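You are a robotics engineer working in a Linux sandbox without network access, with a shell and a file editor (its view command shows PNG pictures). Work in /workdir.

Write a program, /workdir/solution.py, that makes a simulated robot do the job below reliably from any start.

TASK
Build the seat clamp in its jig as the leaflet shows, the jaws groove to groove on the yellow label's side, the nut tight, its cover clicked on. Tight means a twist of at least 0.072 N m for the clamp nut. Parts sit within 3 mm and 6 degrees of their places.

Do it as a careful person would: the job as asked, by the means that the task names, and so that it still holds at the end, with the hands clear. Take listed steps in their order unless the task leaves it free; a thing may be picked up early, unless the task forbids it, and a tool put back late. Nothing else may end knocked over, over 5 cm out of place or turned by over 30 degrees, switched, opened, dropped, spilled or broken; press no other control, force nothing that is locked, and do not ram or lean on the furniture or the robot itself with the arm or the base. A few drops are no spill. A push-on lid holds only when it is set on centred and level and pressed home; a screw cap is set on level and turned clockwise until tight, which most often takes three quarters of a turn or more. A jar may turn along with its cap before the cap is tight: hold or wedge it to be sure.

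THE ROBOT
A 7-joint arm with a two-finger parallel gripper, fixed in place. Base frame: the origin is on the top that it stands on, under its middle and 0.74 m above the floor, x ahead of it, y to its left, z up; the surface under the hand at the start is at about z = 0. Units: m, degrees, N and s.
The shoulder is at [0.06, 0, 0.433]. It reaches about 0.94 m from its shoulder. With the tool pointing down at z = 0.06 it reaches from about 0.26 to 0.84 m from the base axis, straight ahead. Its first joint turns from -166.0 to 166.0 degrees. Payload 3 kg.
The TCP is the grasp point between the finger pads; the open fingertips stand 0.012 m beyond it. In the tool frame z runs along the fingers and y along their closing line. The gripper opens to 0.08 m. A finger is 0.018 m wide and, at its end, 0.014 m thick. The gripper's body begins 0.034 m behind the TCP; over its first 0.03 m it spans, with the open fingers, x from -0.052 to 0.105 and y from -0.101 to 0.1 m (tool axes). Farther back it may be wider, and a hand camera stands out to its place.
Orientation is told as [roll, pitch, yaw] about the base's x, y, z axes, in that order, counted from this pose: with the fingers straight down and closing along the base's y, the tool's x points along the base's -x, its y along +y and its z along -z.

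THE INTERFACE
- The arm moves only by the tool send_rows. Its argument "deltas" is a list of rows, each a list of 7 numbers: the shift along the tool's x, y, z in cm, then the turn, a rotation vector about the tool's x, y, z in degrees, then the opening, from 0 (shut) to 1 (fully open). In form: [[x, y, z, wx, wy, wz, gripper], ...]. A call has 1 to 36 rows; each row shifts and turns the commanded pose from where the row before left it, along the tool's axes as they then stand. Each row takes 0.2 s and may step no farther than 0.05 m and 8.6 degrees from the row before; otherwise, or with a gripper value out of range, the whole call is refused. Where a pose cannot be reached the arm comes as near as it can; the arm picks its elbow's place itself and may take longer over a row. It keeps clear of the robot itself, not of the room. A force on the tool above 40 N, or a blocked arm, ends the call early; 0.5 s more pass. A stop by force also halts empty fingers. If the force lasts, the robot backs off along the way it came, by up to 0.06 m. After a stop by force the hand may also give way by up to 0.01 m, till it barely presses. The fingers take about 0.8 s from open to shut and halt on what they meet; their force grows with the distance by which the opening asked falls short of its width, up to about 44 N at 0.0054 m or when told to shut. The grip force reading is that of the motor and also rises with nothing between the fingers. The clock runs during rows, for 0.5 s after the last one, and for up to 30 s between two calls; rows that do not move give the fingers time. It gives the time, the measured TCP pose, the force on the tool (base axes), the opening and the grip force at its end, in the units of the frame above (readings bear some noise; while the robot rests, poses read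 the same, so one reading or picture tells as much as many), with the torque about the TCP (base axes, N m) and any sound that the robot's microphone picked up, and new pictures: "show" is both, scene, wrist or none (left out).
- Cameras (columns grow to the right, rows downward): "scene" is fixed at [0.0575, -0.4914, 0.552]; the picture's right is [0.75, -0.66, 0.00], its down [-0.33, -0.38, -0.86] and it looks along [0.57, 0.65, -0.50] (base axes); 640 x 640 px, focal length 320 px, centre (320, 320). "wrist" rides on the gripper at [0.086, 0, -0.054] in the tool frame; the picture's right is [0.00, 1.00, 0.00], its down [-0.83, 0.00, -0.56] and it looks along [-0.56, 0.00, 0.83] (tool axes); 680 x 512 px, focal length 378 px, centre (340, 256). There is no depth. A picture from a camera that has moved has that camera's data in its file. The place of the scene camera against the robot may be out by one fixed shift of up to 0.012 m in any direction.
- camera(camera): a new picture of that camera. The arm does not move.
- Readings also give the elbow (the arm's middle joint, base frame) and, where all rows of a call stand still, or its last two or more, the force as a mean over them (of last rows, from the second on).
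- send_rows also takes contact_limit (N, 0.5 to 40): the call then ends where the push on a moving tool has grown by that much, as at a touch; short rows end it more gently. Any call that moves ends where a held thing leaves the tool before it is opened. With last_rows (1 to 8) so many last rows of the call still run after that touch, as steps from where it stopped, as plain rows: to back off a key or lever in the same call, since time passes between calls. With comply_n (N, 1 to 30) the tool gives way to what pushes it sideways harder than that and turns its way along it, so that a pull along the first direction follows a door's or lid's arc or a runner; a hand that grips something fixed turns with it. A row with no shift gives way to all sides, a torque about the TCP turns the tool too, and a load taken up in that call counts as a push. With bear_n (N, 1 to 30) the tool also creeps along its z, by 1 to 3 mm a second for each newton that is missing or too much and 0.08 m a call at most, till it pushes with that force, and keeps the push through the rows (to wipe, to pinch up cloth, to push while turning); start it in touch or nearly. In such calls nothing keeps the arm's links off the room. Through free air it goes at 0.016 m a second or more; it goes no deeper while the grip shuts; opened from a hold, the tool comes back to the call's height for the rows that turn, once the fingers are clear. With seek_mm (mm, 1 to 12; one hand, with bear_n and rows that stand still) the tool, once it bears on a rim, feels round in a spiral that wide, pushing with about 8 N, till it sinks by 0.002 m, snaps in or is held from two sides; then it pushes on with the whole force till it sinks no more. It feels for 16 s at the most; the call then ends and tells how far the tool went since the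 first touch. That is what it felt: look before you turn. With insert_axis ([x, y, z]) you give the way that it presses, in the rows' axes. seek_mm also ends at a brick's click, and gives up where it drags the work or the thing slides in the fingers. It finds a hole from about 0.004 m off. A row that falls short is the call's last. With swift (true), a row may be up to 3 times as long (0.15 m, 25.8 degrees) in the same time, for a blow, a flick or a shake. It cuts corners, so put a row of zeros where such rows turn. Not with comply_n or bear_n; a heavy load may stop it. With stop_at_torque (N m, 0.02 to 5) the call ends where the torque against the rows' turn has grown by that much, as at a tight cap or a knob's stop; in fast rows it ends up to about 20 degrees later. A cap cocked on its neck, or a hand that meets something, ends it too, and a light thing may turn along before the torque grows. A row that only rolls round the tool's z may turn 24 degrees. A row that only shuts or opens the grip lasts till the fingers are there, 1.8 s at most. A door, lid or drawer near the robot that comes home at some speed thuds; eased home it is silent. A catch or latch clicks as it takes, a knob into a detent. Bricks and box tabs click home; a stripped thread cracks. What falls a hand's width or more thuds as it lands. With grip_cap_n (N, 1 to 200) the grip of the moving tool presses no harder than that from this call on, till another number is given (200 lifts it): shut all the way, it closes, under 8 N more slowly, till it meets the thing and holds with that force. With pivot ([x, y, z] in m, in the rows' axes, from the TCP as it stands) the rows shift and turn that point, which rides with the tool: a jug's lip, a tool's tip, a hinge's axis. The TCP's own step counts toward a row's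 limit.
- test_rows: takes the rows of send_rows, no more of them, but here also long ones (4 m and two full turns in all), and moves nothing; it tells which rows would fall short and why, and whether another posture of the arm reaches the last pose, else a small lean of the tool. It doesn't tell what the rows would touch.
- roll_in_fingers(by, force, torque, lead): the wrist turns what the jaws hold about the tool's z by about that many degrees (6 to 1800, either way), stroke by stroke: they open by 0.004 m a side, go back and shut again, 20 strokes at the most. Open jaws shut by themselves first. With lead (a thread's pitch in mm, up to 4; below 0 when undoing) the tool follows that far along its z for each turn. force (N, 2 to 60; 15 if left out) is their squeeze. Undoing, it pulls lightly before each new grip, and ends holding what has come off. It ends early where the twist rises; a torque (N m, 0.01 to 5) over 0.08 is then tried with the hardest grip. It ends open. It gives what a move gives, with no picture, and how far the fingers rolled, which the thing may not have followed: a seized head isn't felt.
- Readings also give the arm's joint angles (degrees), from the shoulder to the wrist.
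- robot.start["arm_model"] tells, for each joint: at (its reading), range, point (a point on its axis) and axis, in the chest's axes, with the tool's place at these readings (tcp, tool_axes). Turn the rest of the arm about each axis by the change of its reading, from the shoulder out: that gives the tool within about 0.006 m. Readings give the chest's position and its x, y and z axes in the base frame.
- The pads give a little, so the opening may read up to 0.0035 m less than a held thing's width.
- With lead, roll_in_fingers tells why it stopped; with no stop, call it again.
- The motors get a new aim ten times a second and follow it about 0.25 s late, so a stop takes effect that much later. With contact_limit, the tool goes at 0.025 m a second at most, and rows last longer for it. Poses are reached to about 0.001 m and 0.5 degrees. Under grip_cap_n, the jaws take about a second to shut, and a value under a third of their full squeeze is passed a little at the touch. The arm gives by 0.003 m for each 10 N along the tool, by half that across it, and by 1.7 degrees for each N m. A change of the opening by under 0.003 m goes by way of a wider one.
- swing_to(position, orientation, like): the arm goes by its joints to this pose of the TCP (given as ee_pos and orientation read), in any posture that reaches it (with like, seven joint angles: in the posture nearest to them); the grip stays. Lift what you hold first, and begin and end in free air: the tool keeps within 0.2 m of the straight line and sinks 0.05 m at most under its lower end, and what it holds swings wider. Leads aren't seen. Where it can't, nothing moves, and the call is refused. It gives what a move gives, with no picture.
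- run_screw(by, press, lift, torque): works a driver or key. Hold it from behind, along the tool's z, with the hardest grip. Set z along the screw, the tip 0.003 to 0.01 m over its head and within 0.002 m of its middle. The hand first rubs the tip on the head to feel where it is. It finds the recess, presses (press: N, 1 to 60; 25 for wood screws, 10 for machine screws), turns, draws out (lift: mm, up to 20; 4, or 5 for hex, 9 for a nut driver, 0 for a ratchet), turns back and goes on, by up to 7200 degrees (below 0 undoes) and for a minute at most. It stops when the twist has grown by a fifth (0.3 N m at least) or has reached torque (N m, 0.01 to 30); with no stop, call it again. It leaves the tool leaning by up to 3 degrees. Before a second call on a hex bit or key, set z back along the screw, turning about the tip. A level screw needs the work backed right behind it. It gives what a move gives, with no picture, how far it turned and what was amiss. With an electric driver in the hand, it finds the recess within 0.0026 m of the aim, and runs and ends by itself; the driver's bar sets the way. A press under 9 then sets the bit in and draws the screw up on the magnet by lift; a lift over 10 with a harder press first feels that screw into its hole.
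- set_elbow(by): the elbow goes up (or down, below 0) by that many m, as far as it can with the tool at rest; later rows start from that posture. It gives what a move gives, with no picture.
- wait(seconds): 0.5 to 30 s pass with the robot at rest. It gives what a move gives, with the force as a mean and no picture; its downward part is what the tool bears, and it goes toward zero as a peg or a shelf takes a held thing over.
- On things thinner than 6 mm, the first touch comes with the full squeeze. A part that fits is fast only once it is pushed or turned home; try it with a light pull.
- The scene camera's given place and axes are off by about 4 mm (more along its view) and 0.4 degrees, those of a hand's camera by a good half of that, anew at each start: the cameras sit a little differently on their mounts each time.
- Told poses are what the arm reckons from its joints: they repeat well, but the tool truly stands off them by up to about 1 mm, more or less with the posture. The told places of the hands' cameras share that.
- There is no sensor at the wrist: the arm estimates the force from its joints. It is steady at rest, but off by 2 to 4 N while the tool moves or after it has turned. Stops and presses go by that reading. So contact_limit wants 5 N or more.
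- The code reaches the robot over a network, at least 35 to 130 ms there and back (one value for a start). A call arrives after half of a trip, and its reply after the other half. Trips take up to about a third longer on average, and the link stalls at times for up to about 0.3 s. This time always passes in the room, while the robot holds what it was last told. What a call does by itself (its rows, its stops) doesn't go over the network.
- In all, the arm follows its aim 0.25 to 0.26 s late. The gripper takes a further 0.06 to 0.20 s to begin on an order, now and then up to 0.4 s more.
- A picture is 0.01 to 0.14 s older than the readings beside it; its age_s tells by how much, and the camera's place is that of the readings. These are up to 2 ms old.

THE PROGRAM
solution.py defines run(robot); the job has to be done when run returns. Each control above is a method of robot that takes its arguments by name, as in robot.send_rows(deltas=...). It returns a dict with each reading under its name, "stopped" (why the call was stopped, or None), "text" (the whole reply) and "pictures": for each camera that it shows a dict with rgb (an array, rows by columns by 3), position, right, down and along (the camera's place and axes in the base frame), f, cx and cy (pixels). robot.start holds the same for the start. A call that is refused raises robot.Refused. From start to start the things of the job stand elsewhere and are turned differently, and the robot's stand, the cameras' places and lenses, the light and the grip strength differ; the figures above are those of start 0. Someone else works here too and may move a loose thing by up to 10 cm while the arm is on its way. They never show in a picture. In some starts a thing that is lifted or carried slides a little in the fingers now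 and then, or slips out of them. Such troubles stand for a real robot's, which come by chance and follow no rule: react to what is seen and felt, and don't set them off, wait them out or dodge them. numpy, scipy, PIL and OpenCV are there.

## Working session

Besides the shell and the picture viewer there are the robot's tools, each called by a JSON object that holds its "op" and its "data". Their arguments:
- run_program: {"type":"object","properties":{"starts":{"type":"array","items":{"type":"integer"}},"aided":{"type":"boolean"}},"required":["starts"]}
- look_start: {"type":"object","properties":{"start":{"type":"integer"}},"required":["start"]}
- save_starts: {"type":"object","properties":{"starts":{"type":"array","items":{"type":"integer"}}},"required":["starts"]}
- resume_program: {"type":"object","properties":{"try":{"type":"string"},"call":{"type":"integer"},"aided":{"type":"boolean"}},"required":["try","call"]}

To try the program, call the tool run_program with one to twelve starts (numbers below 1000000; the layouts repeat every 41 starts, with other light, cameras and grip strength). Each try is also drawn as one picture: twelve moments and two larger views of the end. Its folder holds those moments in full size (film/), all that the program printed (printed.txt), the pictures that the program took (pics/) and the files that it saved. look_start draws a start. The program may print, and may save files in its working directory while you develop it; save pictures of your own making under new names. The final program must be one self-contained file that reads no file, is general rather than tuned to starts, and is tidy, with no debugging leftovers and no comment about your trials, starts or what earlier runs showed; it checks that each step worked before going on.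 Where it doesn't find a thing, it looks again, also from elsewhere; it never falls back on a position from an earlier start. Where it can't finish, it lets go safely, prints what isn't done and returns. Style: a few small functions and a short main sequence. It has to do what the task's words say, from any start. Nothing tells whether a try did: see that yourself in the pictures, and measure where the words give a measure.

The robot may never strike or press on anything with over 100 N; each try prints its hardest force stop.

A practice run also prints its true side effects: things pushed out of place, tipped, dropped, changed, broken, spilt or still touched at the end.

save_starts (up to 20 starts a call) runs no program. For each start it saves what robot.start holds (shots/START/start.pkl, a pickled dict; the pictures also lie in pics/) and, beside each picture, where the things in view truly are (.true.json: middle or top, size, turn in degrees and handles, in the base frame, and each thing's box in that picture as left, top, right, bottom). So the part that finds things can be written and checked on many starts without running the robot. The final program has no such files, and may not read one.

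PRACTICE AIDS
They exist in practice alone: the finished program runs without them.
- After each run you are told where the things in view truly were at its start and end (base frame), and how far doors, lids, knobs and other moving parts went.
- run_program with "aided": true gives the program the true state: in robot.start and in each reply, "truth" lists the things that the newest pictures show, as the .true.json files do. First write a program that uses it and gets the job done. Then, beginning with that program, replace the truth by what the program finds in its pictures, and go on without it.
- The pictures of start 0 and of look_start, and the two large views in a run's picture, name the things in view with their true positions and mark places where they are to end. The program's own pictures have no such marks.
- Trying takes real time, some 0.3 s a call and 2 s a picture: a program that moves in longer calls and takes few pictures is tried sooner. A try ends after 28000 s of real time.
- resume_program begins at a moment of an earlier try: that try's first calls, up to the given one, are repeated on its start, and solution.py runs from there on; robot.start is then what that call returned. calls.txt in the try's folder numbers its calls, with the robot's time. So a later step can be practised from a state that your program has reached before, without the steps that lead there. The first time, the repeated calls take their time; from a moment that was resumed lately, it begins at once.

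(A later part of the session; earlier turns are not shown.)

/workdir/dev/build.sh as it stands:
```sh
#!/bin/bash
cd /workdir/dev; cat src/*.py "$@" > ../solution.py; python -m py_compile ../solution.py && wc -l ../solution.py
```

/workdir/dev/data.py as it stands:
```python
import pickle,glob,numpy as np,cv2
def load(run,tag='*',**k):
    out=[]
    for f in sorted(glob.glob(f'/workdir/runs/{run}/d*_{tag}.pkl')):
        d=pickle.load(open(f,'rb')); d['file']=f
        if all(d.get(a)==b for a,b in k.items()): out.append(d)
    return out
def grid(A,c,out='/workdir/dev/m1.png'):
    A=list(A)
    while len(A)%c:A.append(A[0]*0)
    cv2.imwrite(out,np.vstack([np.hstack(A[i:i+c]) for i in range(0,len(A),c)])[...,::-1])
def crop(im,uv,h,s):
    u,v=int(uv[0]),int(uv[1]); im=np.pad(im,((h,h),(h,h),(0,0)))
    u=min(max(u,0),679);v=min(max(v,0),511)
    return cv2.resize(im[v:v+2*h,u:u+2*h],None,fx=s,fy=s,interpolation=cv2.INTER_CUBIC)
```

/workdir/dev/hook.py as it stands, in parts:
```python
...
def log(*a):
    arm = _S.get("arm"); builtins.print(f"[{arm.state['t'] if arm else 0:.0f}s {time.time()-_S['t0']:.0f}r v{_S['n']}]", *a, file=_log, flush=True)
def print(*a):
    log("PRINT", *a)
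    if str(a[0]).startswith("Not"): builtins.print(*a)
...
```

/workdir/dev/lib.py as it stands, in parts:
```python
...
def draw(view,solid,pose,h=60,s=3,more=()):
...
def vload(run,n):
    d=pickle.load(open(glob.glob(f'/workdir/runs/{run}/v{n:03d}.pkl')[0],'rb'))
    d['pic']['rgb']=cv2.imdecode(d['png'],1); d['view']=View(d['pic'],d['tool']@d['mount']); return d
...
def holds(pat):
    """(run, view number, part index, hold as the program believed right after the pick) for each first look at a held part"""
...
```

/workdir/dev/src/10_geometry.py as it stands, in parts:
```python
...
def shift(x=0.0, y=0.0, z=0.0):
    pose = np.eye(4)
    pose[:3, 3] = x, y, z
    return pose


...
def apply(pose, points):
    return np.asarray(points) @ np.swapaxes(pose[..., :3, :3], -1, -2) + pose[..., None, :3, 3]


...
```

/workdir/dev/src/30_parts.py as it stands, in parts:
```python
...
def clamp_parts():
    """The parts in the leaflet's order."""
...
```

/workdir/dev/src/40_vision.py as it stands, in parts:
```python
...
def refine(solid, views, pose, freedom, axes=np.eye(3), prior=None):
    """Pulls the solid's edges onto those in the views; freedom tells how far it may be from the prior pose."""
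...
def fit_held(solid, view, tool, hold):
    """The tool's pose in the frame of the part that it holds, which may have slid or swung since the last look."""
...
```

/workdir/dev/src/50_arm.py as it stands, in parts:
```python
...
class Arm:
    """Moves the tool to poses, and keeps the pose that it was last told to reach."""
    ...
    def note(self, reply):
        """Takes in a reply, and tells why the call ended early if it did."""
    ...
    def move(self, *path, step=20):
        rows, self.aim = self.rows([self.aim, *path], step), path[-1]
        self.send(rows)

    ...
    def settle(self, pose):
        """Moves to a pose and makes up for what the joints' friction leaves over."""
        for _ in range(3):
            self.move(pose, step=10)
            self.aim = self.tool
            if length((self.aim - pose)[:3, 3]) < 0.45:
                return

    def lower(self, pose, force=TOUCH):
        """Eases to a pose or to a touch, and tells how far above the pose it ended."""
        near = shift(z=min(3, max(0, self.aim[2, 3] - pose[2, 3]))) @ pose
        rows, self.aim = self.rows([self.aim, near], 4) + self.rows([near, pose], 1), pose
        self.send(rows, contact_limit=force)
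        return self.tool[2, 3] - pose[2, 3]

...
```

{"op": "run_program", "data": {"starts": [6,19,27,37,38,2,4,7,8,14,17,20], "aided": true}}

```text
start 6: the program ran to its end; ended at 951 s after 551 calls; force stops 1, the hardest at 40 N; side effects: none; picture: runs/022_start6/film.png
truly, at the start (base frame, m): square bolt middle [0.682, 0.237, 0.049], turned -135.0 degrees; washer middle [0.541, 0.336, 0.025], turned -135.0 degrees; black jaw middle [0.589, 0.387, 0.028], turned -135.0 degrees; silver jaw middle [0.646, 0.33, 0.028], turned 45.0 degrees; post band middle [0.5, 0.367, 0.019], turned -45.0 degrees; silver jaw middle [0.377, 0.061, 0.028], turned -135.0 degrees; black jaw middle [0.32, 0.118, 0.028], turned 45.0 degrees; clamp nut middle [0.428, 0.11, 0.028], turned -135.0 degrees; nut cover middle [0.362, 0.265, 0.007], turned -179.0 degrees; clamp jig middle [0.513, 0.194, 0.033], turned -135.0 degrees; clamp work board middle [0.534, 0.173, 0.015], turned -135.0 degrees; clamp leaflet middle [0.735, -0.02, 0.133], turned -134.0 degrees
truly, at the end (base frame, m): post band middle [0.517, 0.19, 0.061], turned -135.0 degrees; black jaw middle [0.505, 0.203, 0.083], turned 42.0 degrees; nut cover middle [0.506, 0.202, 0.097], turned -25.0 degrees; clamp jig middle [0.513, 0.194, 0.033], turned -135.0 degrees; clamp work board middle [0.534, 0.173, 0.015], turned -135.0 degrees; clamp leaflet middle [0.735, -0.02, 0.133], turned -134.0 degrees

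start 19: the program ran to its end; ended at 718 s after 434 calls; force stops 0; side effects: none; picture: runs/022_start19/film.png
truly, at the start (base frame, m): square bolt middle [0.718, 0.201, 0.049], turned -135.0 degrees; washer middle [0.576, 0.3, 0.025], turned -135.0 degrees; black jaw middle [0.624, 0.351, 0.028], turned -135.0 degrees; silver jaw middle [0.681, 0.295, 0.028], turned 45.0 degrees; post band middle [0.565, 0.046, 0.024], turned -41.0 degrees; silver jaw middle [0.412, 0.026, 0.028], turned -135.0 degrees; black jaw middle [0.356, 0.083, 0.028], turned 45.0 degrees; washer middle [0.407, 0.131, 0.025], turned -135.0 degrees; clamp nut middle [0.463, 0.074, 0.028], turned -135.0 degrees; nut cover middle [0.266, -0.015, 0.007], turned 72.0 degrees; clamp jig middle [0.548, 0.159, 0.033], turned -135.0 degrees; clamp leaflet middle [0.727, -0.079, 0.133], turned -135.0 degrees; clamp work board middle [0.569, 0.138, 0.015], turned -135.0 degrees
truly, at the end (base frame, m): black jaw middle [0.54, 0.168, 0.04], turned -135.0 degrees; silver jaw middle [0.54, 0.167, 0.047], turned 44.0 degrees; post band middle [0.553, 0.155, 0.061], turned -133.0 degrees; silver jaw middle [0.54, 0.167, 0.075], turned -133.0 degrees; black jaw middle [0.54, 0.167, 0.083], turned 46.0 degrees; clamp nut middle [0.541, 0.166, 0.092], turned 143.0 degrees; nut cover middle [0.451, 0.265, 0.007], turned -26.0 degrees; clamp jig middle [0.548, 0.159, 0.033], turned -135.0 degrees; clamp work board middle [0.569, 0.138, 0.015], turned -135.0 degrees; clamp leaflet middle [0.727, -0.079, 0.133], turned -135.0 degrees
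Not done: cover (the cover is nowhere in sight)

start 27: the program ran to its end; ended at 368 s after 304 calls; force stops 0; side effects: none; picture: runs/022_start27/film.png
truly, at the start (base frame, m): square bolt middle [0.753, 0.237, 0.049], turned -135.0 degrees; washer middle [0.612, 0.336, 0.025], turned -135.0 degrees; black jaw middle [0.66, 0.387, 0.028], turned -135.0 degrees; silver jaw middle [0.716, 0.33, 0.028], turned 45.0 degrees; post band middle [0.787, 0.396, 0.02], turned -28.0 degrees; silver jaw middle [0.448, 0.061, 0.028], turned -135.0 degrees; black jaw middle [0.391, 0.118, 0.028], turned 45.0 degrees; washer middle [0.442, 0.166, 0.025], turned -135.0 degrees; clamp nut middle [0.499, 0.109, 0.028], turned -135.0 degrees; nut cover middle [0.682, 0.114, 0.019], turned -78.0 degrees; clamp jig middle [0.583, 0.194, 0.033], turned -135.0 degrees; clamp work board middle [0.605, 0.173, 0.015], turned -135.0 degrees; clamp leaflet middle [0.799, -0.021, 0.133], turned -135.0 degrees
truly, at the end (base frame, m): square bolt middle [0.576, 0.201, 0.061], turned -135.0 degrees; silver jaw middle [0.575, 0.203, 0.047], turned 48.0 degrees; post band middle [0.787, 0.395, 0.02], turned -28.0 degrees; silver jaw middle [0.448, 0.061, 0.028], turned -135.0 degrees; black jaw middle [0.391, 0.118, 0.028], turned 45.0 degrees; washer middle [0.442, 0.166, 0.025], turned -135.0 degrees; clamp nut middle [0.499, 0.109, 0.028], turned -135.0 degrees; nut cover middle [0.682, 0.114, 0.019], turned -78.0 degrees; clamp jig middle [0.583, 0.194, 0.033], turned -135.0 degrees; clamp work board middle [0.605, 0.173, 0.015], turned -135.0 degrees; yellow cloth middle [0.961, 0.498, 0.018], its own corners [[0.851, 0.554, 0.001], [0.939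, 0.513, 0.001], [1.111, 0.482, 0.001], [0.935, 0.459, 0.055]], 21% lying open; clamp leaflet middle [0.799, -0.021, 0.133], turned -135.0 degrees
Not done: band, upper silver jaw, upper black jaw, upper washer, nut, cover (the band would not go into its place)

start 37: the program ran to its end; ended at 905 s after 488 calls; force stops 0; side effects: none; picture: runs/022_start37/film.png
truly, at the start (base frame, m): square bolt middle [0.753, 0.237, 0.049], turned -135.0 degrees; washer middle [0.612, 0.336, 0.025], turned -135.0 degrees; black jaw middle [0.66, 0.387, 0.028], turned -135.0 degrees; silver jaw middle [0.716, 0.33, 0.028], turned 45.0 degrees; post band middle [0.793, 0.305, 0.024], turned -54.0 degrees; silver jaw middle [0.448, 0.061, 0.028], turned -135.0 degrees; black jaw middle [0.391, 0.118, 0.028], turned 45.0 degrees; washer middle [0.442, 0.166, 0.025], turned -135.0 degrees; clamp nut middle [0.499, 0.109, 0.028], turned -135.0 degrees; nut cover middle [0.639, -0.039, 0.007], turned 106.0 degrees; clamp jig middle [0.583, 0.194, 0.033], turned -135.0 degrees; clamp work board middle [0.605, 0.173, 0.015], turned -135.0 degrees; clamp leaflet middle [0.797, -0.035, 0.133], turned -135.0 degrees
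truly, at the end (base frame, m): silver jaw middle [0.575, 0.203, 0.047], turned 43.0 degrees; post band middle [0.588, 0.19, 0.061], turned -134.0 degrees; black jaw middle [0.575, 0.202, 0.083], turned 44.0 degrees; nut cover middle [0.576, 0.201, 0.097], turned 62.0 degrees; clamp jig middle [0.583, 0.194, 0.033], turned -135.0 degrees; clamp work board middle [0.605, 0.173, 0.015], turned -135.0 degrees; clamp leaflet middle [0.797, -0.035, 0.133], turned -135.0 degrees

start 38: the program ran to its end; ended at 159 s after 88 calls; force stops 0; side effects: none; picture: runs/022_start38/film.png
truly, at the start (base frame, m): square bolt middle [0.753, 0.237, 0.049], turned -135.0 degrees; washer middle [0.612, 0.336, 0.025], turned -135.0 degrees; black jaw middle [0.66, 0.387, 0.028], turned -135.0 degrees; silver jaw middle [0.716, 0.33, 0.028], turned 45.0 degrees; post band middle [0.796, 0.39, 0.019], turned -48.0 degrees; silver jaw middle [0.448, 0.061, 0.028], turned -135.0 degrees; black jaw middle [0.391, 0.118, 0.028], turned 45.0 degrees; washer middle [0.442, 0.166, 0.025], turned -135.0 degrees; clamp nut middle [0.499, 0.109, 0.028], turned -135.0 degrees; nut cover middle [0.456, 0.225, 0.019], turned -20.0 degrees; clamp jig middle [0.583, 0.194, 0.033], turned -135.0 degrees; clamp work board middle [0.605, 0.173, 0.015], turned -135.0 degrees
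truly, at the end (base frame, m): square bolt middle [0.753, 0.237, 0.049], turned -135.0 degrees; washer middle [0.612, 0.336, 0.025], turned -135.0 degrees; black jaw middle [0.66, 0.387, 0.028], turned -135.0 degrees; silver jaw middle [0.716, 0.33, 0.028], turned 45.0 degrees; post band middle [0.796, 0.39, 0.019], turned -48.0 degrees; silver jaw middle [0.448, 0.061, 0.028], turned -135.0 degrees; black jaw middle [0.391, 0.118, 0.028], turned 45.0 degrees; washer middle [0.442, 0.166, 0.025], turned -135.0 degrees; clamp nut middle [0.499, 0.109, 0.028], turned -135.0 degrees; nut cover middle [0.456, 0.225, 0.019], turned -20.0 degrees; clamp jig middle [0.583, 0.194, 0.033], turned -135.0 degrees; clamp work board middle [0.605, 0.173, 0.015], turned -135.0 degrees; yellow cloth middle [0.961, 0.498, 0.018], its own corners [[0.851, 0.554, 0.001], [0.939, 0.513, 0.001], [1.111, 0.482, 0.001], [0.935, 0.459, 0.055]], 21% lying open; clamp leaflet middle [0.801, -0.023, 0.133], turned -134.0 degrees
Not done: bolt, lower washer, lower black jaw, lower silver jaw, band, upper silver jaw, upper black jaw, upper washer, nut, cover (the band is nowhere in sight)

start 2: the program ran to its end; ended at 796 s after 467 calls; force stops 0; side effects: none; picture: runs/022_start2/film.png
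truly, at the start (base frame, m): square bolt middle [0.647, 0.201, 0.049], turned -135.0 degrees; washer middle [0.506, 0.3, 0.025], turned -135.0 degrees; black jaw middle [0.554, 0.351, 0.028], turned -135.0 degrees; silver jaw middle [0.61, 0.295, 0.028], turned 45.0 degrees; post band middle [0.573, 0.006, 0.024], turned 120.0 degrees; silver jaw middle [0.342, 0.026, 0.028], turned -135.0 degrees; black jaw middle [0.285, 0.083, 0.028], turned 45.0 degrees; washer middle [0.336, 0.131, 0.025], turned -135.0 degrees; clamp nut middle [0.392, 0.074, 0.028], turned -135.0 degrees; nut cover middle [0.47, 0.001, 0.019], turned 39.0 degrees; clamp jig middle [0.477, 0.159, 0.033], turned -135.0 degrees
truly, at the end (base frame, m): silver jaw middle [0.469, 0.168, 0.047], turned 40.0 degrees; post band middle [0.481, 0.155, 0.061], turned -135.0 degrees; black jaw middle [0.469, 0.167, 0.083], turned 43.0 degrees; nut cover middle [0.47, 0.166, 0.097], turned 53.0 degrees; clamp jig middle [0.477, 0.159, 0.033], turned -135.0 degrees; clamp work board middle [0.499, 0.138, 0.015], turned -135.0 degrees; clamp leaflet middle [0.693, -0.057, 0.133], turned -135.0 degrees

start 4: the program ran to its end; ended at 785 s after 468 calls; force stops 0; side effects: none; picture: runs/022_start4/film.png
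truly, at the start (base frame, m): square bolt middle [0.753, 0.237, 0.049], turned -135.0 degrees; washer middle [0.612, 0.336, 0.025], turned -135.0 degrees; black jaw middle [0.66, 0.387, 0.028], turned -135.0 degrees; silver jaw middle [0.716, 0.33, 0.028], turned 45.0 degrees; post band middle [0.552, 0.043, 0.024], turned 54.0 degrees; silver jaw middle [0.448, 0.062, 0.028], turned -135.0 degrees; black jaw middle [0.391, 0.118, 0.028], turned 45.0 degrees; clamp nut middle [0.499, 0.11, 0.028], turned -135.0 degrees; nut cover middle [0.278, 0.096, 0.007], turned 40.0 degrees; clamp leaflet middle [0.781, -0.028, 0.133], turned -135.0 degrees
truly, at the end (base frame, m): square bolt middle [0.576, 0.201, 0.061], turned -138.0 degrees; black jaw middle [0.575, 0.203, 0.04], turned -138.0 degrees; silver jaw middle [0.575, 0.203, 0.047], turned 46.0 degrees; post band middle [0.588, 0.191, 0.061], turned -133.0 degrees; silver jaw middle [0.575, 0.203, 0.075], turned -135.0 degrees; black jaw middle [0.575, 0.203, 0.083], turned 45.0 degrees; nut cover middle [0.544, 0.136, 0.023], turned -47.0 degrees; clamp jig middle [0.583, 0.194, 0.033], turned -135.0 degrees; clamp work board middle [0.605, 0.173, 0.015], turned -135.0 degrees
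Not done: cover (the cover is nowhere in sight)

start 7: the program ran to its end; ended at 749 s after 418 calls; force stops 0; side effects: none; picture: runs/022_start7/film.png
truly, at the start (base frame, m): square bolt middle [0.647, 0.343, 0.049], turned -135.0 degrees; washer middle [0.506, 0.442, 0.025], turned -135.0 degrees; black jaw middle [0.554, 0.493, 0.028], turned -135.0 degrees; silver jaw middle [0.61, 0.436, 0.028], turned 45.0 degrees; post band middle [0.605, 0.509, 0.024], turned 59.0 degrees; silver jaw middle [0.342, 0.168, 0.028], turned -135.0 degrees; black jaw middle [0.285, 0.224, 0.028], turned 45.0 degrees; washer middle [0.336, 0.272, 0.025], turned -135.0 degrees; clamp nut middle [0.392, 0.216, 0.028], turned -135.0 degrees; nut cover middle [0.391, 0.442, 0.007], turned 89.0 degrees; clamp jig middle [0.477, 0.3, 0.033], turned -135.0 degrees; clamp work board middle [0.499, 0.279, 0.015], turned -135.0 degrees
truly, at the end (base frame, m): silver jaw middle [0.469, 0.309, 0.047], turned 41.0 degrees; post band middle [0.481, 0.296, 0.061], turned -135.0 degrees; silver jaw middle [0.469, 0.309, 0.075], turned -139.0 degrees; black jaw middle [0.469, 0.309, 0.083], turned 41.0 degrees; nut cover middle [0.47, 0.308, 0.097], turned 95.0 degrees; clamp jig middle [0.477, 0.3, 0.033], turned -135.0 degrees; clamp work board middle [0.499, 0.279, 0.015], turned -135.0 degrees; clamp leaflet middle [0.666, 0.064, 0.133], turned -136.0 degrees

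start 8: the program ran to its end; ended at 796 s after 447 calls; force stops 0; side effects: none; picture: runs/022_start8/film.png
truly, at the start (base frame, m): square bolt middle [0.682, 0.307, 0.049], turned -135.0 degrees; black jaw middle [0.589, 0.457, 0.028], turned -135.0 degrees; silver jaw middle [0.646, 0.401, 0.028], turned 45.0 degrees; post band middle [0.497, 0.09, 0.024], turned 131.0 degrees; silver jaw middle [0.377, 0.132, 0.028], turned -135.0 degrees; black jaw middle [0.32, 0.189, 0.028], turned 45.0 degrees; nut cover middle [0.651, 0.202, 0.019], turned -39.0 degrees; clamp leaflet middle [0.777, 0.097, 0.133], turned -133.0 degrees; clamp jig middle [0.513, 0.265, 0.033], turned -135.0 degrees; clamp work board middle [0.534, 0.244, 0.015], turned -135.0 degrees
truly, at the end (base frame, m): silver jaw middle [0.504, 0.273, 0.047], turned 45.0 degrees; post band middle [0.518, 0.261, 0.061], turned -134.0 degrees; black jaw middle [0.504, 0.273, 0.083], turned 44.0 degrees; nut cover middle [0.506, 0.272, 0.097], turned -31.0 degrees; clamp jig middle [0.513, 0.265, 0.033], turned -135.0 degrees; clamp work board middle [0.534, 0.244, 0.015], turned -135.0 degrees; clamp leaflet middle [0.777, 0.097, 0.133], turned -133.0 degrees

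start 14: the program ran to its end; ended at 459 s after 252 calls; force stops 0; side effects: none; picture: runs/022_start14/film.png
truly, at the start (base frame, m): square bolt middle [0.682, 0.237, 0.049], turned -135.0 degrees; washer middle [0.541, 0.336, 0.025], turned -135.0 degrees; black jaw middle [0.589, 0.387, 0.028], turned -135.0 degrees; silver jaw middle [0.646, 0.33, 0.028], turned 45.0 degrees; post band middle [0.488, 0.311, 0.024], turned -27.0 degrees; silver jaw middle [0.377, 0.061, 0.028], turned -135.0 degrees; black jaw middle [0.32, 0.118, 0.028], turned 45.0 degrees; washer middle [0.371, 0.166, 0.025], turned -135.0 degrees; clamp nut middle [0.428, 0.11, 0.028], turned -135.0 degrees; nut cover middle [0.71, 0.174, 0.019], turned 91.0 degrees; clamp leaflet middle [0.73, -0.02, 0.133], turned -134.0 degrees; clamp work board middle [0.534, 0.173, 0.015], turned -135.0 degrees; clamp jig middle [0.513, 0.194, 0.033], turned -135.0 degrees
truly, at the end (base frame, m): square bolt middle [0.307, 0.287, 0.037], turned -135.0 degrees; washer middle [0.541, 0.336, 0.025], turned -135.0 degrees; black jaw middle [0.589, 0.387, 0.028], turned -135.0 degrees; silver jaw middle [0.646, 0.33, 0.028], turned 45.0 degrees; post band middle [0.488, 0.311, 0.024], turned -27.0 degrees; silver jaw middle [0.377, 0.061, 0.028], turned -135.0 degrees; black jaw middle [0.32, 0.118, 0.028], turned 45.0 degrees; washer middle [0.371, 0.166, 0.025], turned -135.0 degrees; nut cover middle [0.71, 0.174, 0.019], turned 91.0 degrees; clamp leaflet middle [0.73, -0.02, 0.133], turned -134.0 degrees; clamp work board middle [0.534, 0.173, 0.015], turned -135.0 degrees; clamp jig middle [0.513, 0.194, 0.033], turned -135.0 degrees; yellow cloth middle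 [0.89, 0.499, 0.018], its own corners [[0.781, 0.554, 0.001], [0.869, 0.513, 0.001], [1.04, 0.482, 0.001], [0.865, 0.459, 0.055]], 21% lying open
Not done: bolt, lower washer, lower black jaw, lower silver jaw, band, upper silver jaw, upper black jaw, upper washer, nut, cover (the bolt would not go into its place)

start 17: the program ran to its end; ended at 732 s after 412 calls; force stops 0; side effects: none; picture: runs/022_start17/film.png
truly, at the start (base frame, m): square bolt middle [0.718, 0.272, 0.049], turned -135.0 degrees; washer middle [0.576, 0.371, 0.025], turned -135.0 degrees; black jaw middle [0.624, 0.422, 0.028], turned -135.0 degrees; silver jaw middle [0.681, 0.365, 0.028], turned 45.0 degrees; post band middle [0.737, 0.195, 0.024], turned 78.0 degrees; silver jaw middle [0.412, 0.097, 0.028], turned -135.0 degrees; black jaw middle [0.356, 0.153, 0.028], turned 45.0 degrees; washer middle [0.407, 0.201, 0.025], turned -135.0 degrees; clamp nut middle [0.463, 0.145, 0.028], turned -135.0 degrees; nut cover middle [0.574, 0.096, 0.019], turned 170.0 degrees; clamp jig middle [0.548, 0.23, 0.033], turned -135.0 degrees; clamp work board middle [0.569, 0.208, 0.015], turned -135.0 degrees
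truly, at the end (base frame, m): silver jaw middle [0.539, 0.238, 0.047], turned 43.0 degrees; post band middle [0.553, 0.225, 0.061], turned -135.0 degrees; black jaw middle [0.54, 0.238, 0.083], turned 44.0 degrees; nut cover middle [0.541, 0.237, 0.097], turned 172.0 degrees; clamp jig middle [0.548, 0.23, 0.033], turned -135.0 degrees; clamp work board middle [0.569, 0.208, 0.015], turned -135.0 degrees; clamp leaflet middle [0.779, 0.026, 0.133], turned -134.0 degrees

start 20: the program ran to its end; ended at 736 s after 408 calls; force stops 0; side effects: none; picture: runs/022_start20/film.png
truly, at the start (base frame, m): square bolt middle [0.165, 0.65, 0.049], turned -90.0 degrees; washer middle [-0.005, 0.62, 0.025], turned -90.0 degrees; black jaw middle [-0.007, 0.69, 0.028], turned -90.0 degrees; silver jaw middle [0.073, 0.69, 0.028], turned 90.0 degrees; post band middle [0.243, 0.371, 0.024], turned 62.0 degrees; silver jaw middle [0.073, 0.31, 0.028], turned -90.0 degrees; black jaw middle [-0.007, 0.31, 0.028], turned 90.0 degrees; washer middle [-0.005, 0.38, 0.025], turned -90.0 degrees; clamp nut middle [0.075, 0.38, 0.028], turned -90.0 degrees; nut cover middle [0.179, 0.323, 0.019], turned 86.0 degrees; clamp jig middle [0.075, 0.5, 0.033], turned -90.0 degrees; clamp work board middle [0.105, 0.5, 0.015], turned -90.0 degrees; clamp leaflet middle [0.38, 0.5, 0.133], turned -90.0 degrees
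truly, at the end (base frame, m): post band middle [0.082, 0.501, 0.061], turned -89.0 degrees; black jaw middle [0.063, 0.5, 0.083], turned 90.0 degrees; nut cover middle [0.065, 0.5, 0.097], turned 101.0 degrees; clamp jig middle [0.075, 0.5, 0.033], turned -90.0 degrees; clamp work board middle [0.105, 0.5, 0.015], turned -90.0 degrees; clamp leaflet middle [0.38, 0.5, 0.133], turned -90.0 degrees
```

```bash
cd /workdir; cat > dev/tr.sh <<'EOF'
#!/bin/bash
for d in /workdir/runs/$1_*; do n=$(grep -cE "PRINT" $d/log.txt); [ $n -gt 0 ] && { echo "== $(basename $d)"; grep -E "PRINT" $d/log.txt | sed -E 's/^\[[0-9]+s [0-9]+r (v[0-9]+)\] PRINT/\1/; s/; trying again//; s/; the commanded.*//' | uniq -f1 -c | cut -c5-110 | head -${2:-8}; }; done
EOF
chmod +x dev/tr.sh; dev/tr.sh 022; echo; grep -v hold runs/022_start19/log.txt | sed -n '/screw True/,/END/p' | cut -c1-170; echo; head -12 runs/022_start38/log.txt | cut -c1-150; echo; sed -n '/screw True/,/END/p' runs/022_start4/log.txt | cut -c1-170
```

```text
== 022_start14
  1 v28 bolt: it doesn't go on
 13 v45 bolt: no grasp reaches it
  1 v69 Not done: bolt, lower washer, lower black jaw, lower silver jaw, band, upper silver jaw, upper bla
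== 022_start19
  1 v84 cover: out of reach, approached as far as the arm can
  1 v86 Not done: cover (the cover is nowhere in sight)
== 022_start27
 14 v42 band: no grasp reaches it
  1 v68 Not done: band, upper silver jaw, upper black jaw, upper washer, nut, cover (the band would not go
== 022_start37
  1 v50 upper silver jaw: stopped in row 8: the held thing left the tool
== 022_start38
  1 v30 Not done: bolt, lower washer, lower black jaw, lower silver jaw, band, upper silver jaw, upper bla
== 022_start4
  1 v44 band: it has moved
  2 v92 cover: out of reach, approached as far as the arm can
  1 v97 Not done: cover (the cover is nowhere in sight)
== 022_start6
  1 v94 cover: stopped in row 1: the force on the tool passed its limit at 40 N (the readings are from aft
== 022_start8
  1 v57 upper black jaw: stopped in row 8: the held thing left the tool

[653s 1182r v79] screw True None None None 103.2 [38.4, 33.6, -15.2, 131.1, 28.2, 18.2, 67.0]
[661s 1191r v81] accept nut [0.44, 0.18] [ 0.3  0.4 92.5] misfit [-7.5  1.3 -0.5  0. ] ERR [ 0.6 -0.9  0.7] tilt 1/0 tyaw -82
[669s 1200r v83] accept cover [0.71, 0.36] [321.6 -67.9   6.5] misfit [ -90.2    3.7 -179.2    0. ] ERR [-0.2 -1.3 -0.2] tilt 179/180 tyaw -153
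[669s 1213r v83] unreachable [312.9 -63.2  15.4] yaw -28 pitch -24 [-65.  -98.9  33.6] yaw -90 pitch 65
[669s 1214r v83] unreachable [312.9 -63.2  15.4] yaw -28 pitch -24
[669s 1215r v83] unreachable [321.6 -66.   13.2] yaw 92 pitch 15 [-66.6 -90.9  25.4] yaw -150 pitch 15
[669s 1216r v83] unreachable [320.7 -66.3  13.2] yaw 122 pitch 15 [-65.9 -91.6  25.4] yaw -120 pitch 15
[669s 1217r v83] unreachable [320.7 -66.3  13.2] yaw 122 pitch 15
[669s 1218r v83] unreachable [320.1 -67.   13.2] yaw 152 pitch 14 [-65.  -91.8  25.4] yaw -90 pitch 15
[669s 1218r v83] unreachable [320.1 -67.   13.2] yaw 152 pitch 14
[669s 1220r v83] plan cover w 23.4 38.4 cost 0.4 [319.9 -67.9  13.2] yaw -178 pitch 14 -> [-64.1 -91.6  25.4] yaw -60 pitch 15 False
[688s 1230r v84] lower 0.1 err [-0.  -0.7] z 13.8 n the tool changed by as much  
[690s 1234r v84] picked 22.5 43.0 [ 0.6 -0.  -0.3]
[695s 1241r v84] PRINT cover: out of reach, approached as far as the arm can; trying again
[710s 1260r v86] reject cover [0.03, 0.01]
[710s 1272r v86] reject cover [0.03, 0.02, 0.02, 0.02]
[710s 1277r v86] unreachable [  0.  30. 280.] yaw 90 pitch 34
[710s 1277r v86] unreachable [-170.   -0.  280.] yaw 90 pitch 34
[710s 1277r v86] unreachable [170.  -0. 280.] yaw 90 pitch 34
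[710s 1278r v86] survey 3
[710s 1278r v86] unreachable [-170.  110.  280.] yaw 90 pitch 34
[710s 1279r v86] unreachable [170. 110. 280.] yaw 90 pitch 34
[710s 1279r v86] unreachable [ 170. -130.  280.] yaw 90 pitch 34
[710s 1279r v86] unreachable [-170. -130.  280.] yaw 90 pitch 34
[710s 1279r v86] survey 4
[710s 1280r v86] unreachable [  0.  30. 280.] yaw 90 pitch 34
[710s 1281r v86] unreachable [-170.   -0.  280.] yaw 90 pitch 34
[710s 1281r v86] unreachable [170.  -0. 280.] yaw 90 pitch 34
[710s 1281r v86] survey 3
[710s 1282r v86] unreachable [-170.  110.  280.] yaw 90 pitch 34
[710s 1282r v86] unreachable [170. 110. 280.] yaw 90 pitch 34
[710s 1282r v86] unreachable [ 170. -130.  280.] yaw 90 pitch 34
[710s 1283r v86] unreachable [-170. -130.  280.] yaw 90 pitch 34
[710s 1283r v86] survey 4
[710s 1283r v86] PRINT Not done: cover (the cover is nowhere in sight)
[718s 1284r v86] END

[24s 25r v5] cal [ 87.7   1.4 -60. ] [575.5 201.4   0. ] -135.1
[34s 38r v8] survey 3
[43s 67r v10] reject band [0.26, 0.26, 0.26, 0.14]
[61s 84r v13] survey 3
[69s 104r v15] reject band [0.27, 0.25, 0.24, 0.16]
[69s 108r v15] unreachable [-170.  110.  280.] yaw 90 pitch 34
[87s 123r v18] survey 4
[95s 146r v20] reject band [0.25, 0.25, 0.21, 0.14]
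[114s 165r v23] survey 3
[122s 188r v25] reject band [0.25, 0.25, 0.24, 0.16]
[122s 194r v25] unreachable [-170.  110.  280.] yaw 90 pitch 34
[141s 206r v28] survey 4

[695s 1211r v88] screw True None None None 104.7 [26.3, 36.0, -4.3, 123.2, 6.4, 20.8, 25.6]
[703s 1219r v90] accept nut [0.44, 0.16] [ 0.3 -0.5 92.2] misfit [-7.8 -0.   1.7  0. ] ERR [-0.5 -0.2  0.9] tilt 2/0 tyaw -82
[710s 1228r v92] accept cover [0.51, 0.43] [ 286.  -135.4    6.6] misfit [-90.1   0.4   0.1   0. ] ERR [0.  0.9 0.3] tilt 0/0 tyaw 175
[710s 1239r v92] unreachable [ 285.2 -134.5   13.5] yaw 128 pitch 10 [  0.    1.2 103.6] yaw 90 pitch 10
[710s 1240r v92] unreachable [ 285.2 -134.5   13.5] yaw 128 pitch 10
[710s 1241r v92] unreachable [ 284.9 -135.    13.5] yaw 158 pitch 10 [  0.    1.2 103.6] yaw 90 pitch 10
[710s 1241r v92] unreachable [ 284.9 -135.    13.5] yaw 158 pitch 10
[710s 1242r v92] unreachable [ 285.7 -133.6   13.3] yaw 98 pitch 15 [ -0.9   1.6 103.5] yaw 120 pitch 15
[710s 1243r v92] unreachable [ 285.7 -133.6   13.3] yaw 98 pitch 15
[710s 1244r v92] plan cover w 23.4 38.4 cost 0.4 [ 285.2 -134.5   13.5] yaw -52 pitch -10 -> [  0.   -1.2 103.6] yaw 90 pitch -10 True
[722s 1249r v92] PRINT cover: out of reach, approached as far as the arm can; trying again
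[733s 1261r v94] accept cover [0.55, 0.47] [ 286.2 -135.5    6.7] misfit [-90.    0.3   0.2  -0. ] ERR [0.3 0.7 0.5] tilt 0/0 tyaw 175
[733s 1283r v94] unreachable [ 285.9 -134.4   13.6] yaw 107 pitch 10 [  0.    1.2 103.6] yaw 90 pitch 10
[733s 1284r v94] unreachable [ 285.9 -134.4   13.6] yaw 107 pitch 10
[733s 1285r v94] unreachable [ 285.3 -134.8   13.6] yaw 137 pitch 10 [  0.    1.2 103.6] yaw 90 pitch 10
[733s 1286r v94] unreachable [ 285.3 -134.8   13.6] yaw 137 pitch 10
[733s 1287r v94] plan cover w 23.4 38.4 cost 0.4 [ 285.3 -134.8   13.6] yaw -43 pitch -10 -> [  0.   -1.2 103.6] yaw 90 pitch -10 True
[756s 1301r v95] lower -0.4 err [0.1 0.4] z 13.9  
[758s 1304r v95] picked 22.3 22.7 [0.2 0.  0.3]
[767s 1320r v95] PRINT cover: out of reach, approached as far as the arm can; trying again
[777s 1335r v97] reject cover [0.03, 0.01]
[777s 1340r v97] reject cover [0.03, 0.02, 0.02, 0.02]
[777s 1345r v97] unreachable [  0.  30. 280.] yaw 90 pitch 34
[777s 1345r v97] unreachable [-170.    0.  280.] yaw 90 pitch 34
[777s 1346r v97] unreachable [170.   0. 280.] yaw 90 pitch 34
[777s 1346r v97] survey 3
[777s 1346r v97] unreachable [-170.  110.  280.] yaw 90 pitch 34
[777s 1347r v97] unreachable [170. 110. 280.] yaw 90 pitch 34
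[777s 1347r v97] unreachable [ 170. -130.  280.] yaw 90 pitch 34
[777s 1348r v97] unreachable [-170. -130.  280.] yaw 90 pitch 34
[777s 1348r v97] survey 4
[777s 1349r v97] unreachable [  0.  30. 280.] yaw 90 pitch 34
[777s 1349r v97] unreachable [-170.    0.  280.] yaw 90 pitch 34
[777s 1349r v97] unreachable [170.   0. 280.] yaw 90 pitch 34
[777s 1349r v97] survey 3
[777s 1350r v97] unreachable [-170.  110.  280.] yaw 90 pitch 34
[777s 1351r v97] unreachable [170. 110. 280.] yaw 90 pitch 34
[777s 1351r v97] unreachable [ 170. -130.  280.] yaw 90 pitch 34
[777s 1352r v97] unreachable [-170. -130.  280.] yaw 90 pitch 34
[777s 1352r v97] survey 4
[777s 1352r v97] PRINT Not done: cover (the cover is nowhere in sight)
[785s 1352r v97] END
```

```bash
cd /workdir; sed -n '5,42p' runs/022_start14/log.txt | cut -c1-165; echo; grep -B4 -m2 PRINT runs/022_start27/log.txt | cut -c1-165;  grep -B4 -m1 PRINT runs/022_start6/log.txt | cut -c1-200
```

```text
[69s 122r v15] accept bolt [0.36, 0.17] [-149.9  100.2   48.4] misfit [-12.8   0.1   0.6   1. ] ERR [ 0.1  0.3 -0.6] tilt 1/0 tyaw -0
[69s 125r v15] plan bolt w 8.0 23.0 cost 0.0 [-149.7  100.1   65.4] yaw 91 pitch -0 -> [ 0.   0.  78.2] yaw 90 pitch 0 True
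[82s 135r v16] lower -0.5 err [0.1 0.5] z 64.9  
[84s 139r v16] picked 7.6 31.4 [0.4 0.  0.7]
[88s 154r v17] hold [ 0.1  0.2 -0.1] [ 0.1 -0.  -0.1] ERR [ 0.   0.1 -0.2] tilt 0/0 tyaw -0 jig [505.2 201.8]
[92s 160r v18] hold [-0.1 -0.  -0.1] [-0.  -0.5 -0.1] ERR [-0.4 -0.4 -0.5] tilt 1/0 tyaw -0 jig [505.2 201.7]
[97s 165r v18] lower 11.8 err [-0.9  0.1] z 86.6  the tool changed by as much a 
[99s 171r v19] hold [ 0.   0.  -0.1] [-0.1 -0.4 -0.1] ERR [ 0.  -0.3 -0.4] tilt 0/1 tyaw -0 jig [505. 202.]
[103s 178r v20] hold [ 0.1 -0.  -0.1] [ 0.  -0.1 -0.1] ERR [ 0.  -0.2  0.1] tilt 0/1 tyaw -0 jig [505.3 201.7]
[108s 185r v20] lower 11.4 err [-0.8 -0.2] z 86.1  the tool changed by as much a 
[110s 192r v21] hold [ 0.1  0.  -0. ] [-0.  -0.1 -0. ] ERR [-0.   0.1 -0.3] tilt 0/1 tyaw -1 jig [505.2 201.7]
[113s 202r v22] hold [ 0.1  0.  -0. ] [-0.  -0.1 -0.1] ERR [-0.1 -0.9 -0.3] tilt 0/1 tyaw -1 jig [505.3 201.7]
[118s 207r v22] lower 11.6 err [0.  0.7] z 86.2  the tool changed by as much a 
[120s 216r v23] hold [ 0.  -0.  -0.1] [ 0.1  0.  -0. ] ERR [ 0.2 -0.2 -0.2] tilt 0/2 tyaw -1 jig [505.3 201.6]
[124s 225r v24] hold [ 0.1  0.  -0.1] [ 0.   0.  -0.1] ERR [ 0.6 -0.5 -0. ] tilt 0/2 tyaw -1 jig [505.3 201.5]
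[130s 232r v24] lower 12.3 err [-0.6  0.5] z 86.7  the tool changed by as much a 
[132s 238r v25] hold [ 0.1 -0.  -0.1] [ 0.1  0.1 -0. ] ERR [-0.5 -0.8  0.6] tilt 0/1 tyaw -1 jig [505.3 201.8]
[135s 246r v26] hold [ 0.1  0.  -0. ] [-0.1 -0.  -0. ] ERR [ 0.3 -0.6  0.6] tilt 0/1 tyaw -1 jig [505.1 201.5]
[141s 255r v26] lower 11.9 err [-0.6  0.6] z 86.2  the tool changed by as much a 
[143s 261r v27] hold [ 0.1  0.  -0. ] [-0. -0. -0.] ERR [ 0.3 -0.8  0.3] tilt 0/1 tyaw -1 jig [505.1 201.6]
[147s 269r v28] hold [ 0.1 -0.  -0. ] [-0.   0.1 -0. ] ERR [-0.1 -0.9  0.7] tilt 0/1 tyaw -1 jig [505.3 201.8]
[153s 278r v28] lower 12.5 err [-0.5 -0.4] z 86.7  the tool changed by as much a 
[154s 279r v28] PRINT bolt: it doesn't go on; trying again
[160s 288r v28] lower 38.8 err [0.5 0.7] z 53.0 n the tool changed by as much  
[172s 302r v30] reject bolt [0.1, 0.05]
[172s 311r v30] reject bolt [0.1, 0.08, 0.05, 0.05]
[192s 328r v33] survey 3
[200s 342r v35] reject bolt [0.1, 0.1, 0.05, 0.05]
[220s 364r v39] survey 4
[228s 383r v41] reject bolt [0.09, 0.09, 0.05, 0.02]
[241s 400r v43] reject bolt [0.15, 0.09, 0.08, 0.08]
[255s 420r v45] accept bolt [0.24, 0.24, 0.21, 0.16] [-158.   223.1   -2. ] misfit [-63.2  18.1 -71.9  -7.7] ERR [-237.8  423.7  -38.9] tilt 74/0 tyaw -0
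[255s 421r v45] PRINT bolt: no grasp reaches it; trying again
[267s 431r v47] reject bolt [0.32, 0.29]
[267s 439r v47] accept bolt [0.32, 0.29, 0.28, 0.28] [-155.9  222.6    0.9] misfit [-60.3  18.4 -71.4  -8.1] ERR [-235.7  423.2  -36. ] tilt 74/0 tyaw -0
[267s 440r v47] PRINT bolt: no grasp reaches it; trying again
[284s 457r v49] reject bolt [0.29, 0.26]
[284s 471r v49] accept bolt [0.29, 0.26, 0.26, 0.22] [-158.8  223.1   -1.5] misfit [-62.7  18.1 -70.5  -8.9] ERR [-238.5  423.6  -38.4] tilt 73/0 tyaw -0

[250s 387r v40] accept lower silver jaw [0.45, 0.34] [ 0.2  0.1 47.4] misfit [-0.  -1.7  0.1 -0.1] ERR [1.  0.2 0. ] tilt 178/180 tyaw -177
[257s 398r v42] accept band [0.61, 0.59] [-272.4   17.1   26.2] misfit [-35.2 -22.6 -18.  105.8] ERR [ 0.4 -0.4 -0.5] tilt 25/25 tyaw 107
[257s 402r v42] unreachable [-292.    12.1   33. ] yaw -164 pitch -27 [ 0.  15.6 96.2] yaw 90 pitch -50
[257s 402r v42] unreachable [-292.    12.1   33. ] yaw -164 pitch -27
[257s 402r v42] PRINT band: no grasp reaches it; trying again
[265s 410r v44] accept band [0.61, 0.58] [-272.5   17.1   26.2] misfit [-35.2 -22.6 -17.8 106. ] ERR [ 0.3 -0.4 -0.5] tilt 25/25 tyaw 107
[265s 413r v44] unreachable [-292.1   12.1   33. ] yaw -163 pitch -27 [ 0.  15.6 96.2] yaw 90 pitch -50
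[265s 414r v44] PRINT band: no grasp reaches it; trying again
[743s 1348r v93] plan cover w 23.4 38.4 cost 0.4 [  56.2 -146.2   13.2] yaw -49 pitch 1 -> [-65.  -90.   25.6] yaw 90 pitch 0 False
[762s 1359r v94] lower -0.7 err [ 0.5 -0.6] z 12.6  
[765s 1364r v94] picked 22.7 24.9 [0.4 0.  0.5]
[777s 1388r v94] lower 0.7 err [ 0.5 -0.3] z 25.2  
[778s 1391r v94] PRINT cover: stopped in row 1: the force on the tool passed its limit at 40 N (the readings are from after the stop); the commanded pose is now the measured one; trying again
```

```bash
cd /workdir; ls runs/022_start19/film runs/022_start19/pics | head -24; grep -A12 -m1 PRINT runs/022_start6/log.txt | cut -c1-160 | tail -12; grep -E " 7[67][0-9]\.| 78[0-3]\." runs/022_start6/calls.txt | cut -c1-100; cd dev; cat > g5.py <<'EOF'
from lib import *
P=clamp_parts(); ims=[]
H=holds('022_start14'); hold=inv(P[0].seat)@H[0][3]
class Pk:
    middle=(0,0,42)
    @staticmethod
    def edges(e,s):
        t=np.linspace(-7,7,20); p=[(a,b,34) for x in t for a,b in((x,7),(x,-7),(7,x),(-7,x))]; return np.array(p),np.ones((len(p),3))
for n in (17,18,20):
    d=vload('022_start14',n); v=d['view']; hold=fit_held(P[0].kind.solid,v,d['tool'],hold); pose=d['tool']@inv(hold)
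    jig=refine(JigMarks,[v],d['jig'],(0.5, 0.5, 0.02, 0.01, 0.01, 0.3))[1]
    print(apply(inv(jig)@pose,[[0,0,-36.7]]))
    ims.append(draw(v,Pk,jig,50,4,[(P[0].kind.solid,pose)]))
for s in (19,4,6):
    f=sorted(glob.glob(f'/workdir/runs/022_start{s}/film/*'))
    ims.append(cv2.resize(cv2.imread(f[-1 if s!=6 else -2])[...,::-1],(400,400)))
grid(ims,3)
EOF
OMP_NUM_THREADS=1 python g5.py
```

```text
runs/022_start19/film:
00_0s.png
01_28s.png
02_62s.png
03_91s.png
04_117s.png
05_151s.png
06_190s.png
07_238s.png
08_297s.png
09_390s.png
10_527s.png
11_718s.png

runs/022_start19/pics:
000_scene.json
000_scene.png
000_wrist.json
000_wrist.png
002_wrist.json
002_wrist.png
005_wrist.json
005_wrist.png
008_wrist.json
[788s 1404r v96] reject cover [0.03, 0.01]
[788s 1410r v96] reject cover [0.1, 0.04, 0.03, 0.03]
[804s 1428r v99] survey 3
[812s 1442r v101] accept cover [0.57, 0.56, 0.55, 0.55] [-64.8 -89.6  18.9] misfit [ -77.8  -61.7 -168.9   -0. ] ERR [-0.6  0.2 -0.2] tilt 180/180 tyaw 95
[812s 1457r v101] plan cover w 23.4 38.4 cost 0.4 [-64.8 -89.6  25.9] yaw 80 pitch -0 -> [-65.  -90.   25.6] yaw 180 pitch 0 False
[834s 1466r v102] lower -0.1 err [ 0.  -0.6] z 25.8  
[836s 1470r v102] picked 22.7 25.0 [-0.9  0.   0.1]
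[845s 1480r v102] lower 0.9 err [ 0.9 -0.8] z 25.8  
[854s 1491r v104] accept cover [0.61, 0.24] [-66.  -88.7  18.4] misfit [ -78.3  -44.8 -172.2    0. ] ERR [-1.   0.4 -0.6] tilt 178/180 tyaw -165
[854s 1505r v104] plan cover w 23.4 38.4 cost 1.9 [-65.4 -94.6  31.3] yaw -89 pitch 65 -> [ -20.  -187.1   17.6] yaw -90 pitch -25 False
[875s 1517r v105] lower 0.7 err [0.  0.4] z 32.0  
[878s 1520r v105] picked 21.9 24.6 [ 0.5  0.  -0.6]
447 760.0 s send_rows
448 762.5 s send_rows
449 763.7 s send_rows
450 764.8 s send_rows
451 772.5 s send_rows
452 774.1 s send_rows
453 776.6 s send_rows
454 777.7 s send_rows
455 779.5 s send_rows
456 780.2 s send_rows
457 781.7 s send_rows
458 781.8 s test_rows
459 783.5 s send_rows
[[ 0.07  0.1  86.98]]
[[ 0.2   0.54 39.71]]
[[-0.71  0.18 40.29]]
```

View /workdir/dev/m1.png

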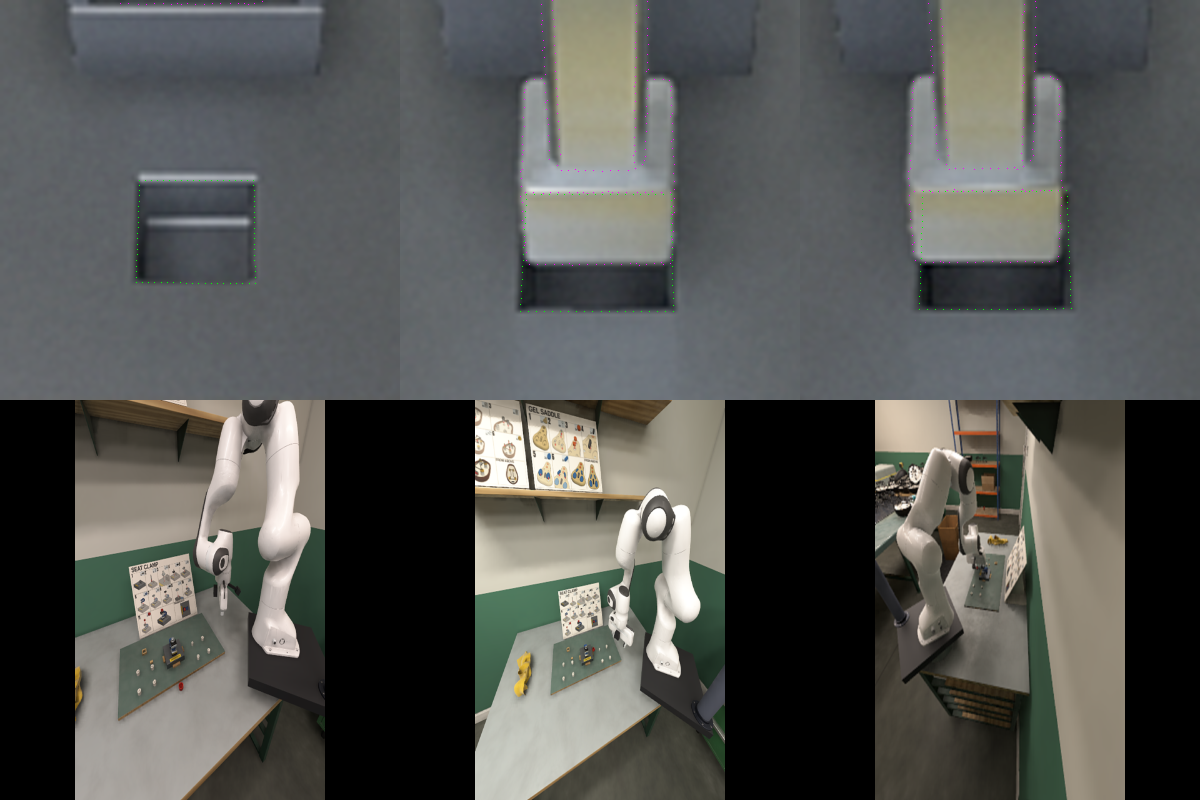

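```bash
cd /workdir/dev; grep -E " 9[4-8]\.[0-9] s" ../runs/022_start14/calls.txt; cat > x1.py <<'EOF'

def run(robot):
    arm = Arm(robot); P = builtins.print
    def show(r, tag): P(tag, r["t"], r["ee_pos"], r["orientation"], r["force"], r["width"], r["joint angles"], r.get("stopped"), [(t["centre"], t["tilt"]) for t in r.get("truth", []) if t["name"] == "square bolt"])
    show(robot.start, "start")
    if arm.width > 15:
        for i in range(2): show(robot.send_rows(deltas=[[0.0] * 7]), "still")
        show(robot.send_rows(deltas=[[0.0] * 6 + [0.48]]), "open"); return
    arm.opening = 0; top = shift(0.9, -0.1, 6) @ arm.tool
    for dx, dy in ((-1, 0), (1.5, 0), (0, 1.5), (0, -1.5), (-1.5, -1.5), (1.5, -1.5)):
        arm.move(shift(z=4) @ top, step=5); p = shift(dx, dy) @ top; arm.settle(p)
        s = arm.lower(shift(z=-18) @ p); P("short", round(s, 1))
        if s > 6:
            r = robot.send_rows(deltas=[[0.0] * 7] * 3, bear_n=6, seek_mm=3, insert_axis=[0, 0, 1], show="wrist"); arm.note(r); arm.aim = arm.tool
            show(r, "seek"); P({k: v for k, v in r.items() if k not in robot.start and k not in ("text",)})
EOF
./build.sh hook.py x1.py
```

```text
55 94.8 s send_rows
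56 95.5 s send_rows
57 96.8 s send_rows
58 98.1 s send_rows
59 98.9 s send_rows
1214 ../solution.py
```

{"op": "resume_program", "data": {"try": "022_start6", "call": 453}}

```text
start 6: the program ran to its end; ended at 779 s after 3 calls; force stops 0; side effects: clamp board is still touched; picture: runs/023_start6/film.png
truly, at the start (base frame, m): square bolt middle [0.682, 0.237, 0.049], turned -135.0 degrees; washer middle [0.541, 0.336, 0.025], turned -135.0 degrees; black jaw middle [0.589, 0.387, 0.028], turned -135.0 degrees; silver jaw middle [0.646, 0.33, 0.028], turned 45.0 degrees; post band middle [0.5, 0.367, 0.019], turned -45.0 degrees; silver jaw middle [0.377, 0.061, 0.028], turned -135.0 degrees; black jaw middle [0.32, 0.118, 0.028], turned 45.0 degrees; clamp nut middle [0.428, 0.11, 0.028], turned -135.0 degrees; nut cover middle [0.362, 0.265, 0.007], turned -179.0 degrees; clamp jig middle [0.513, 0.194, 0.033], turned -135.0 degrees; clamp work board middle [0.534, 0.173, 0.015], turned -135.0 degrees; clamp leaflet middle [0.735, -0.02, 0.133], turned -134.0 degrees
truly, at the end (base frame, m): post band middle [0.517, 0.19, 0.061], turned -136.0 degrees; nut cover middle [0.488, 0.311, 0.019], turned -40.0 degrees; clamp jig middle [0.513, 0.194, 0.033], turned -135.0 degrees; clamp work board middle [0.534, 0.173, 0.015], turned -135.0 degrees; clamp leaflet middle [0.735, -0.02, 0.133], turned -134.0 degrees; yellow cloth middle [0.89, 0.499, 0.018], its own corners [[0.781, 0.554, 0.001], [0.869, 0.513, 0.001], [1.04, 0.482, 0.001], [0.865, 0.459, 0.055]], 21% lying open
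start 776.6 [0.4888, 0.3105, 0.0251] [0.0, -0.3, -44.9] [-1.0, 1.4, 3.7] 0.0227 [42.7, 46.4, -4.5, 122.2, 14.6, 11.9, 70.3] None []
still 777.4 [0.4889, 0.3105, 0.0251] [0.0, -0.3, -44.9] [-1.2, 1.0, 3.8] 0.0227 [42.7, 46.4, -4.5, 122.2, 14.6, 11.9, 70.3] None []
still 778.1 [0.4889, 0.3105, 0.0251] [0.0, -0.3, -44.9] [-1.1, 0.9, 3.8] 0.0227 [42.7, 46.4, -4.5, 122.1, 14.6, 11.9, 70.3] None []
open 779.3 [0.489, 0.3106, 0.0247] [0.1, -0.3, -44.9] [-0.9, 1.2, 2.5] 0.0386 [42.6, 46.5, -4.4, 122.1, 14.6, 11.7, 70.2] None []
```

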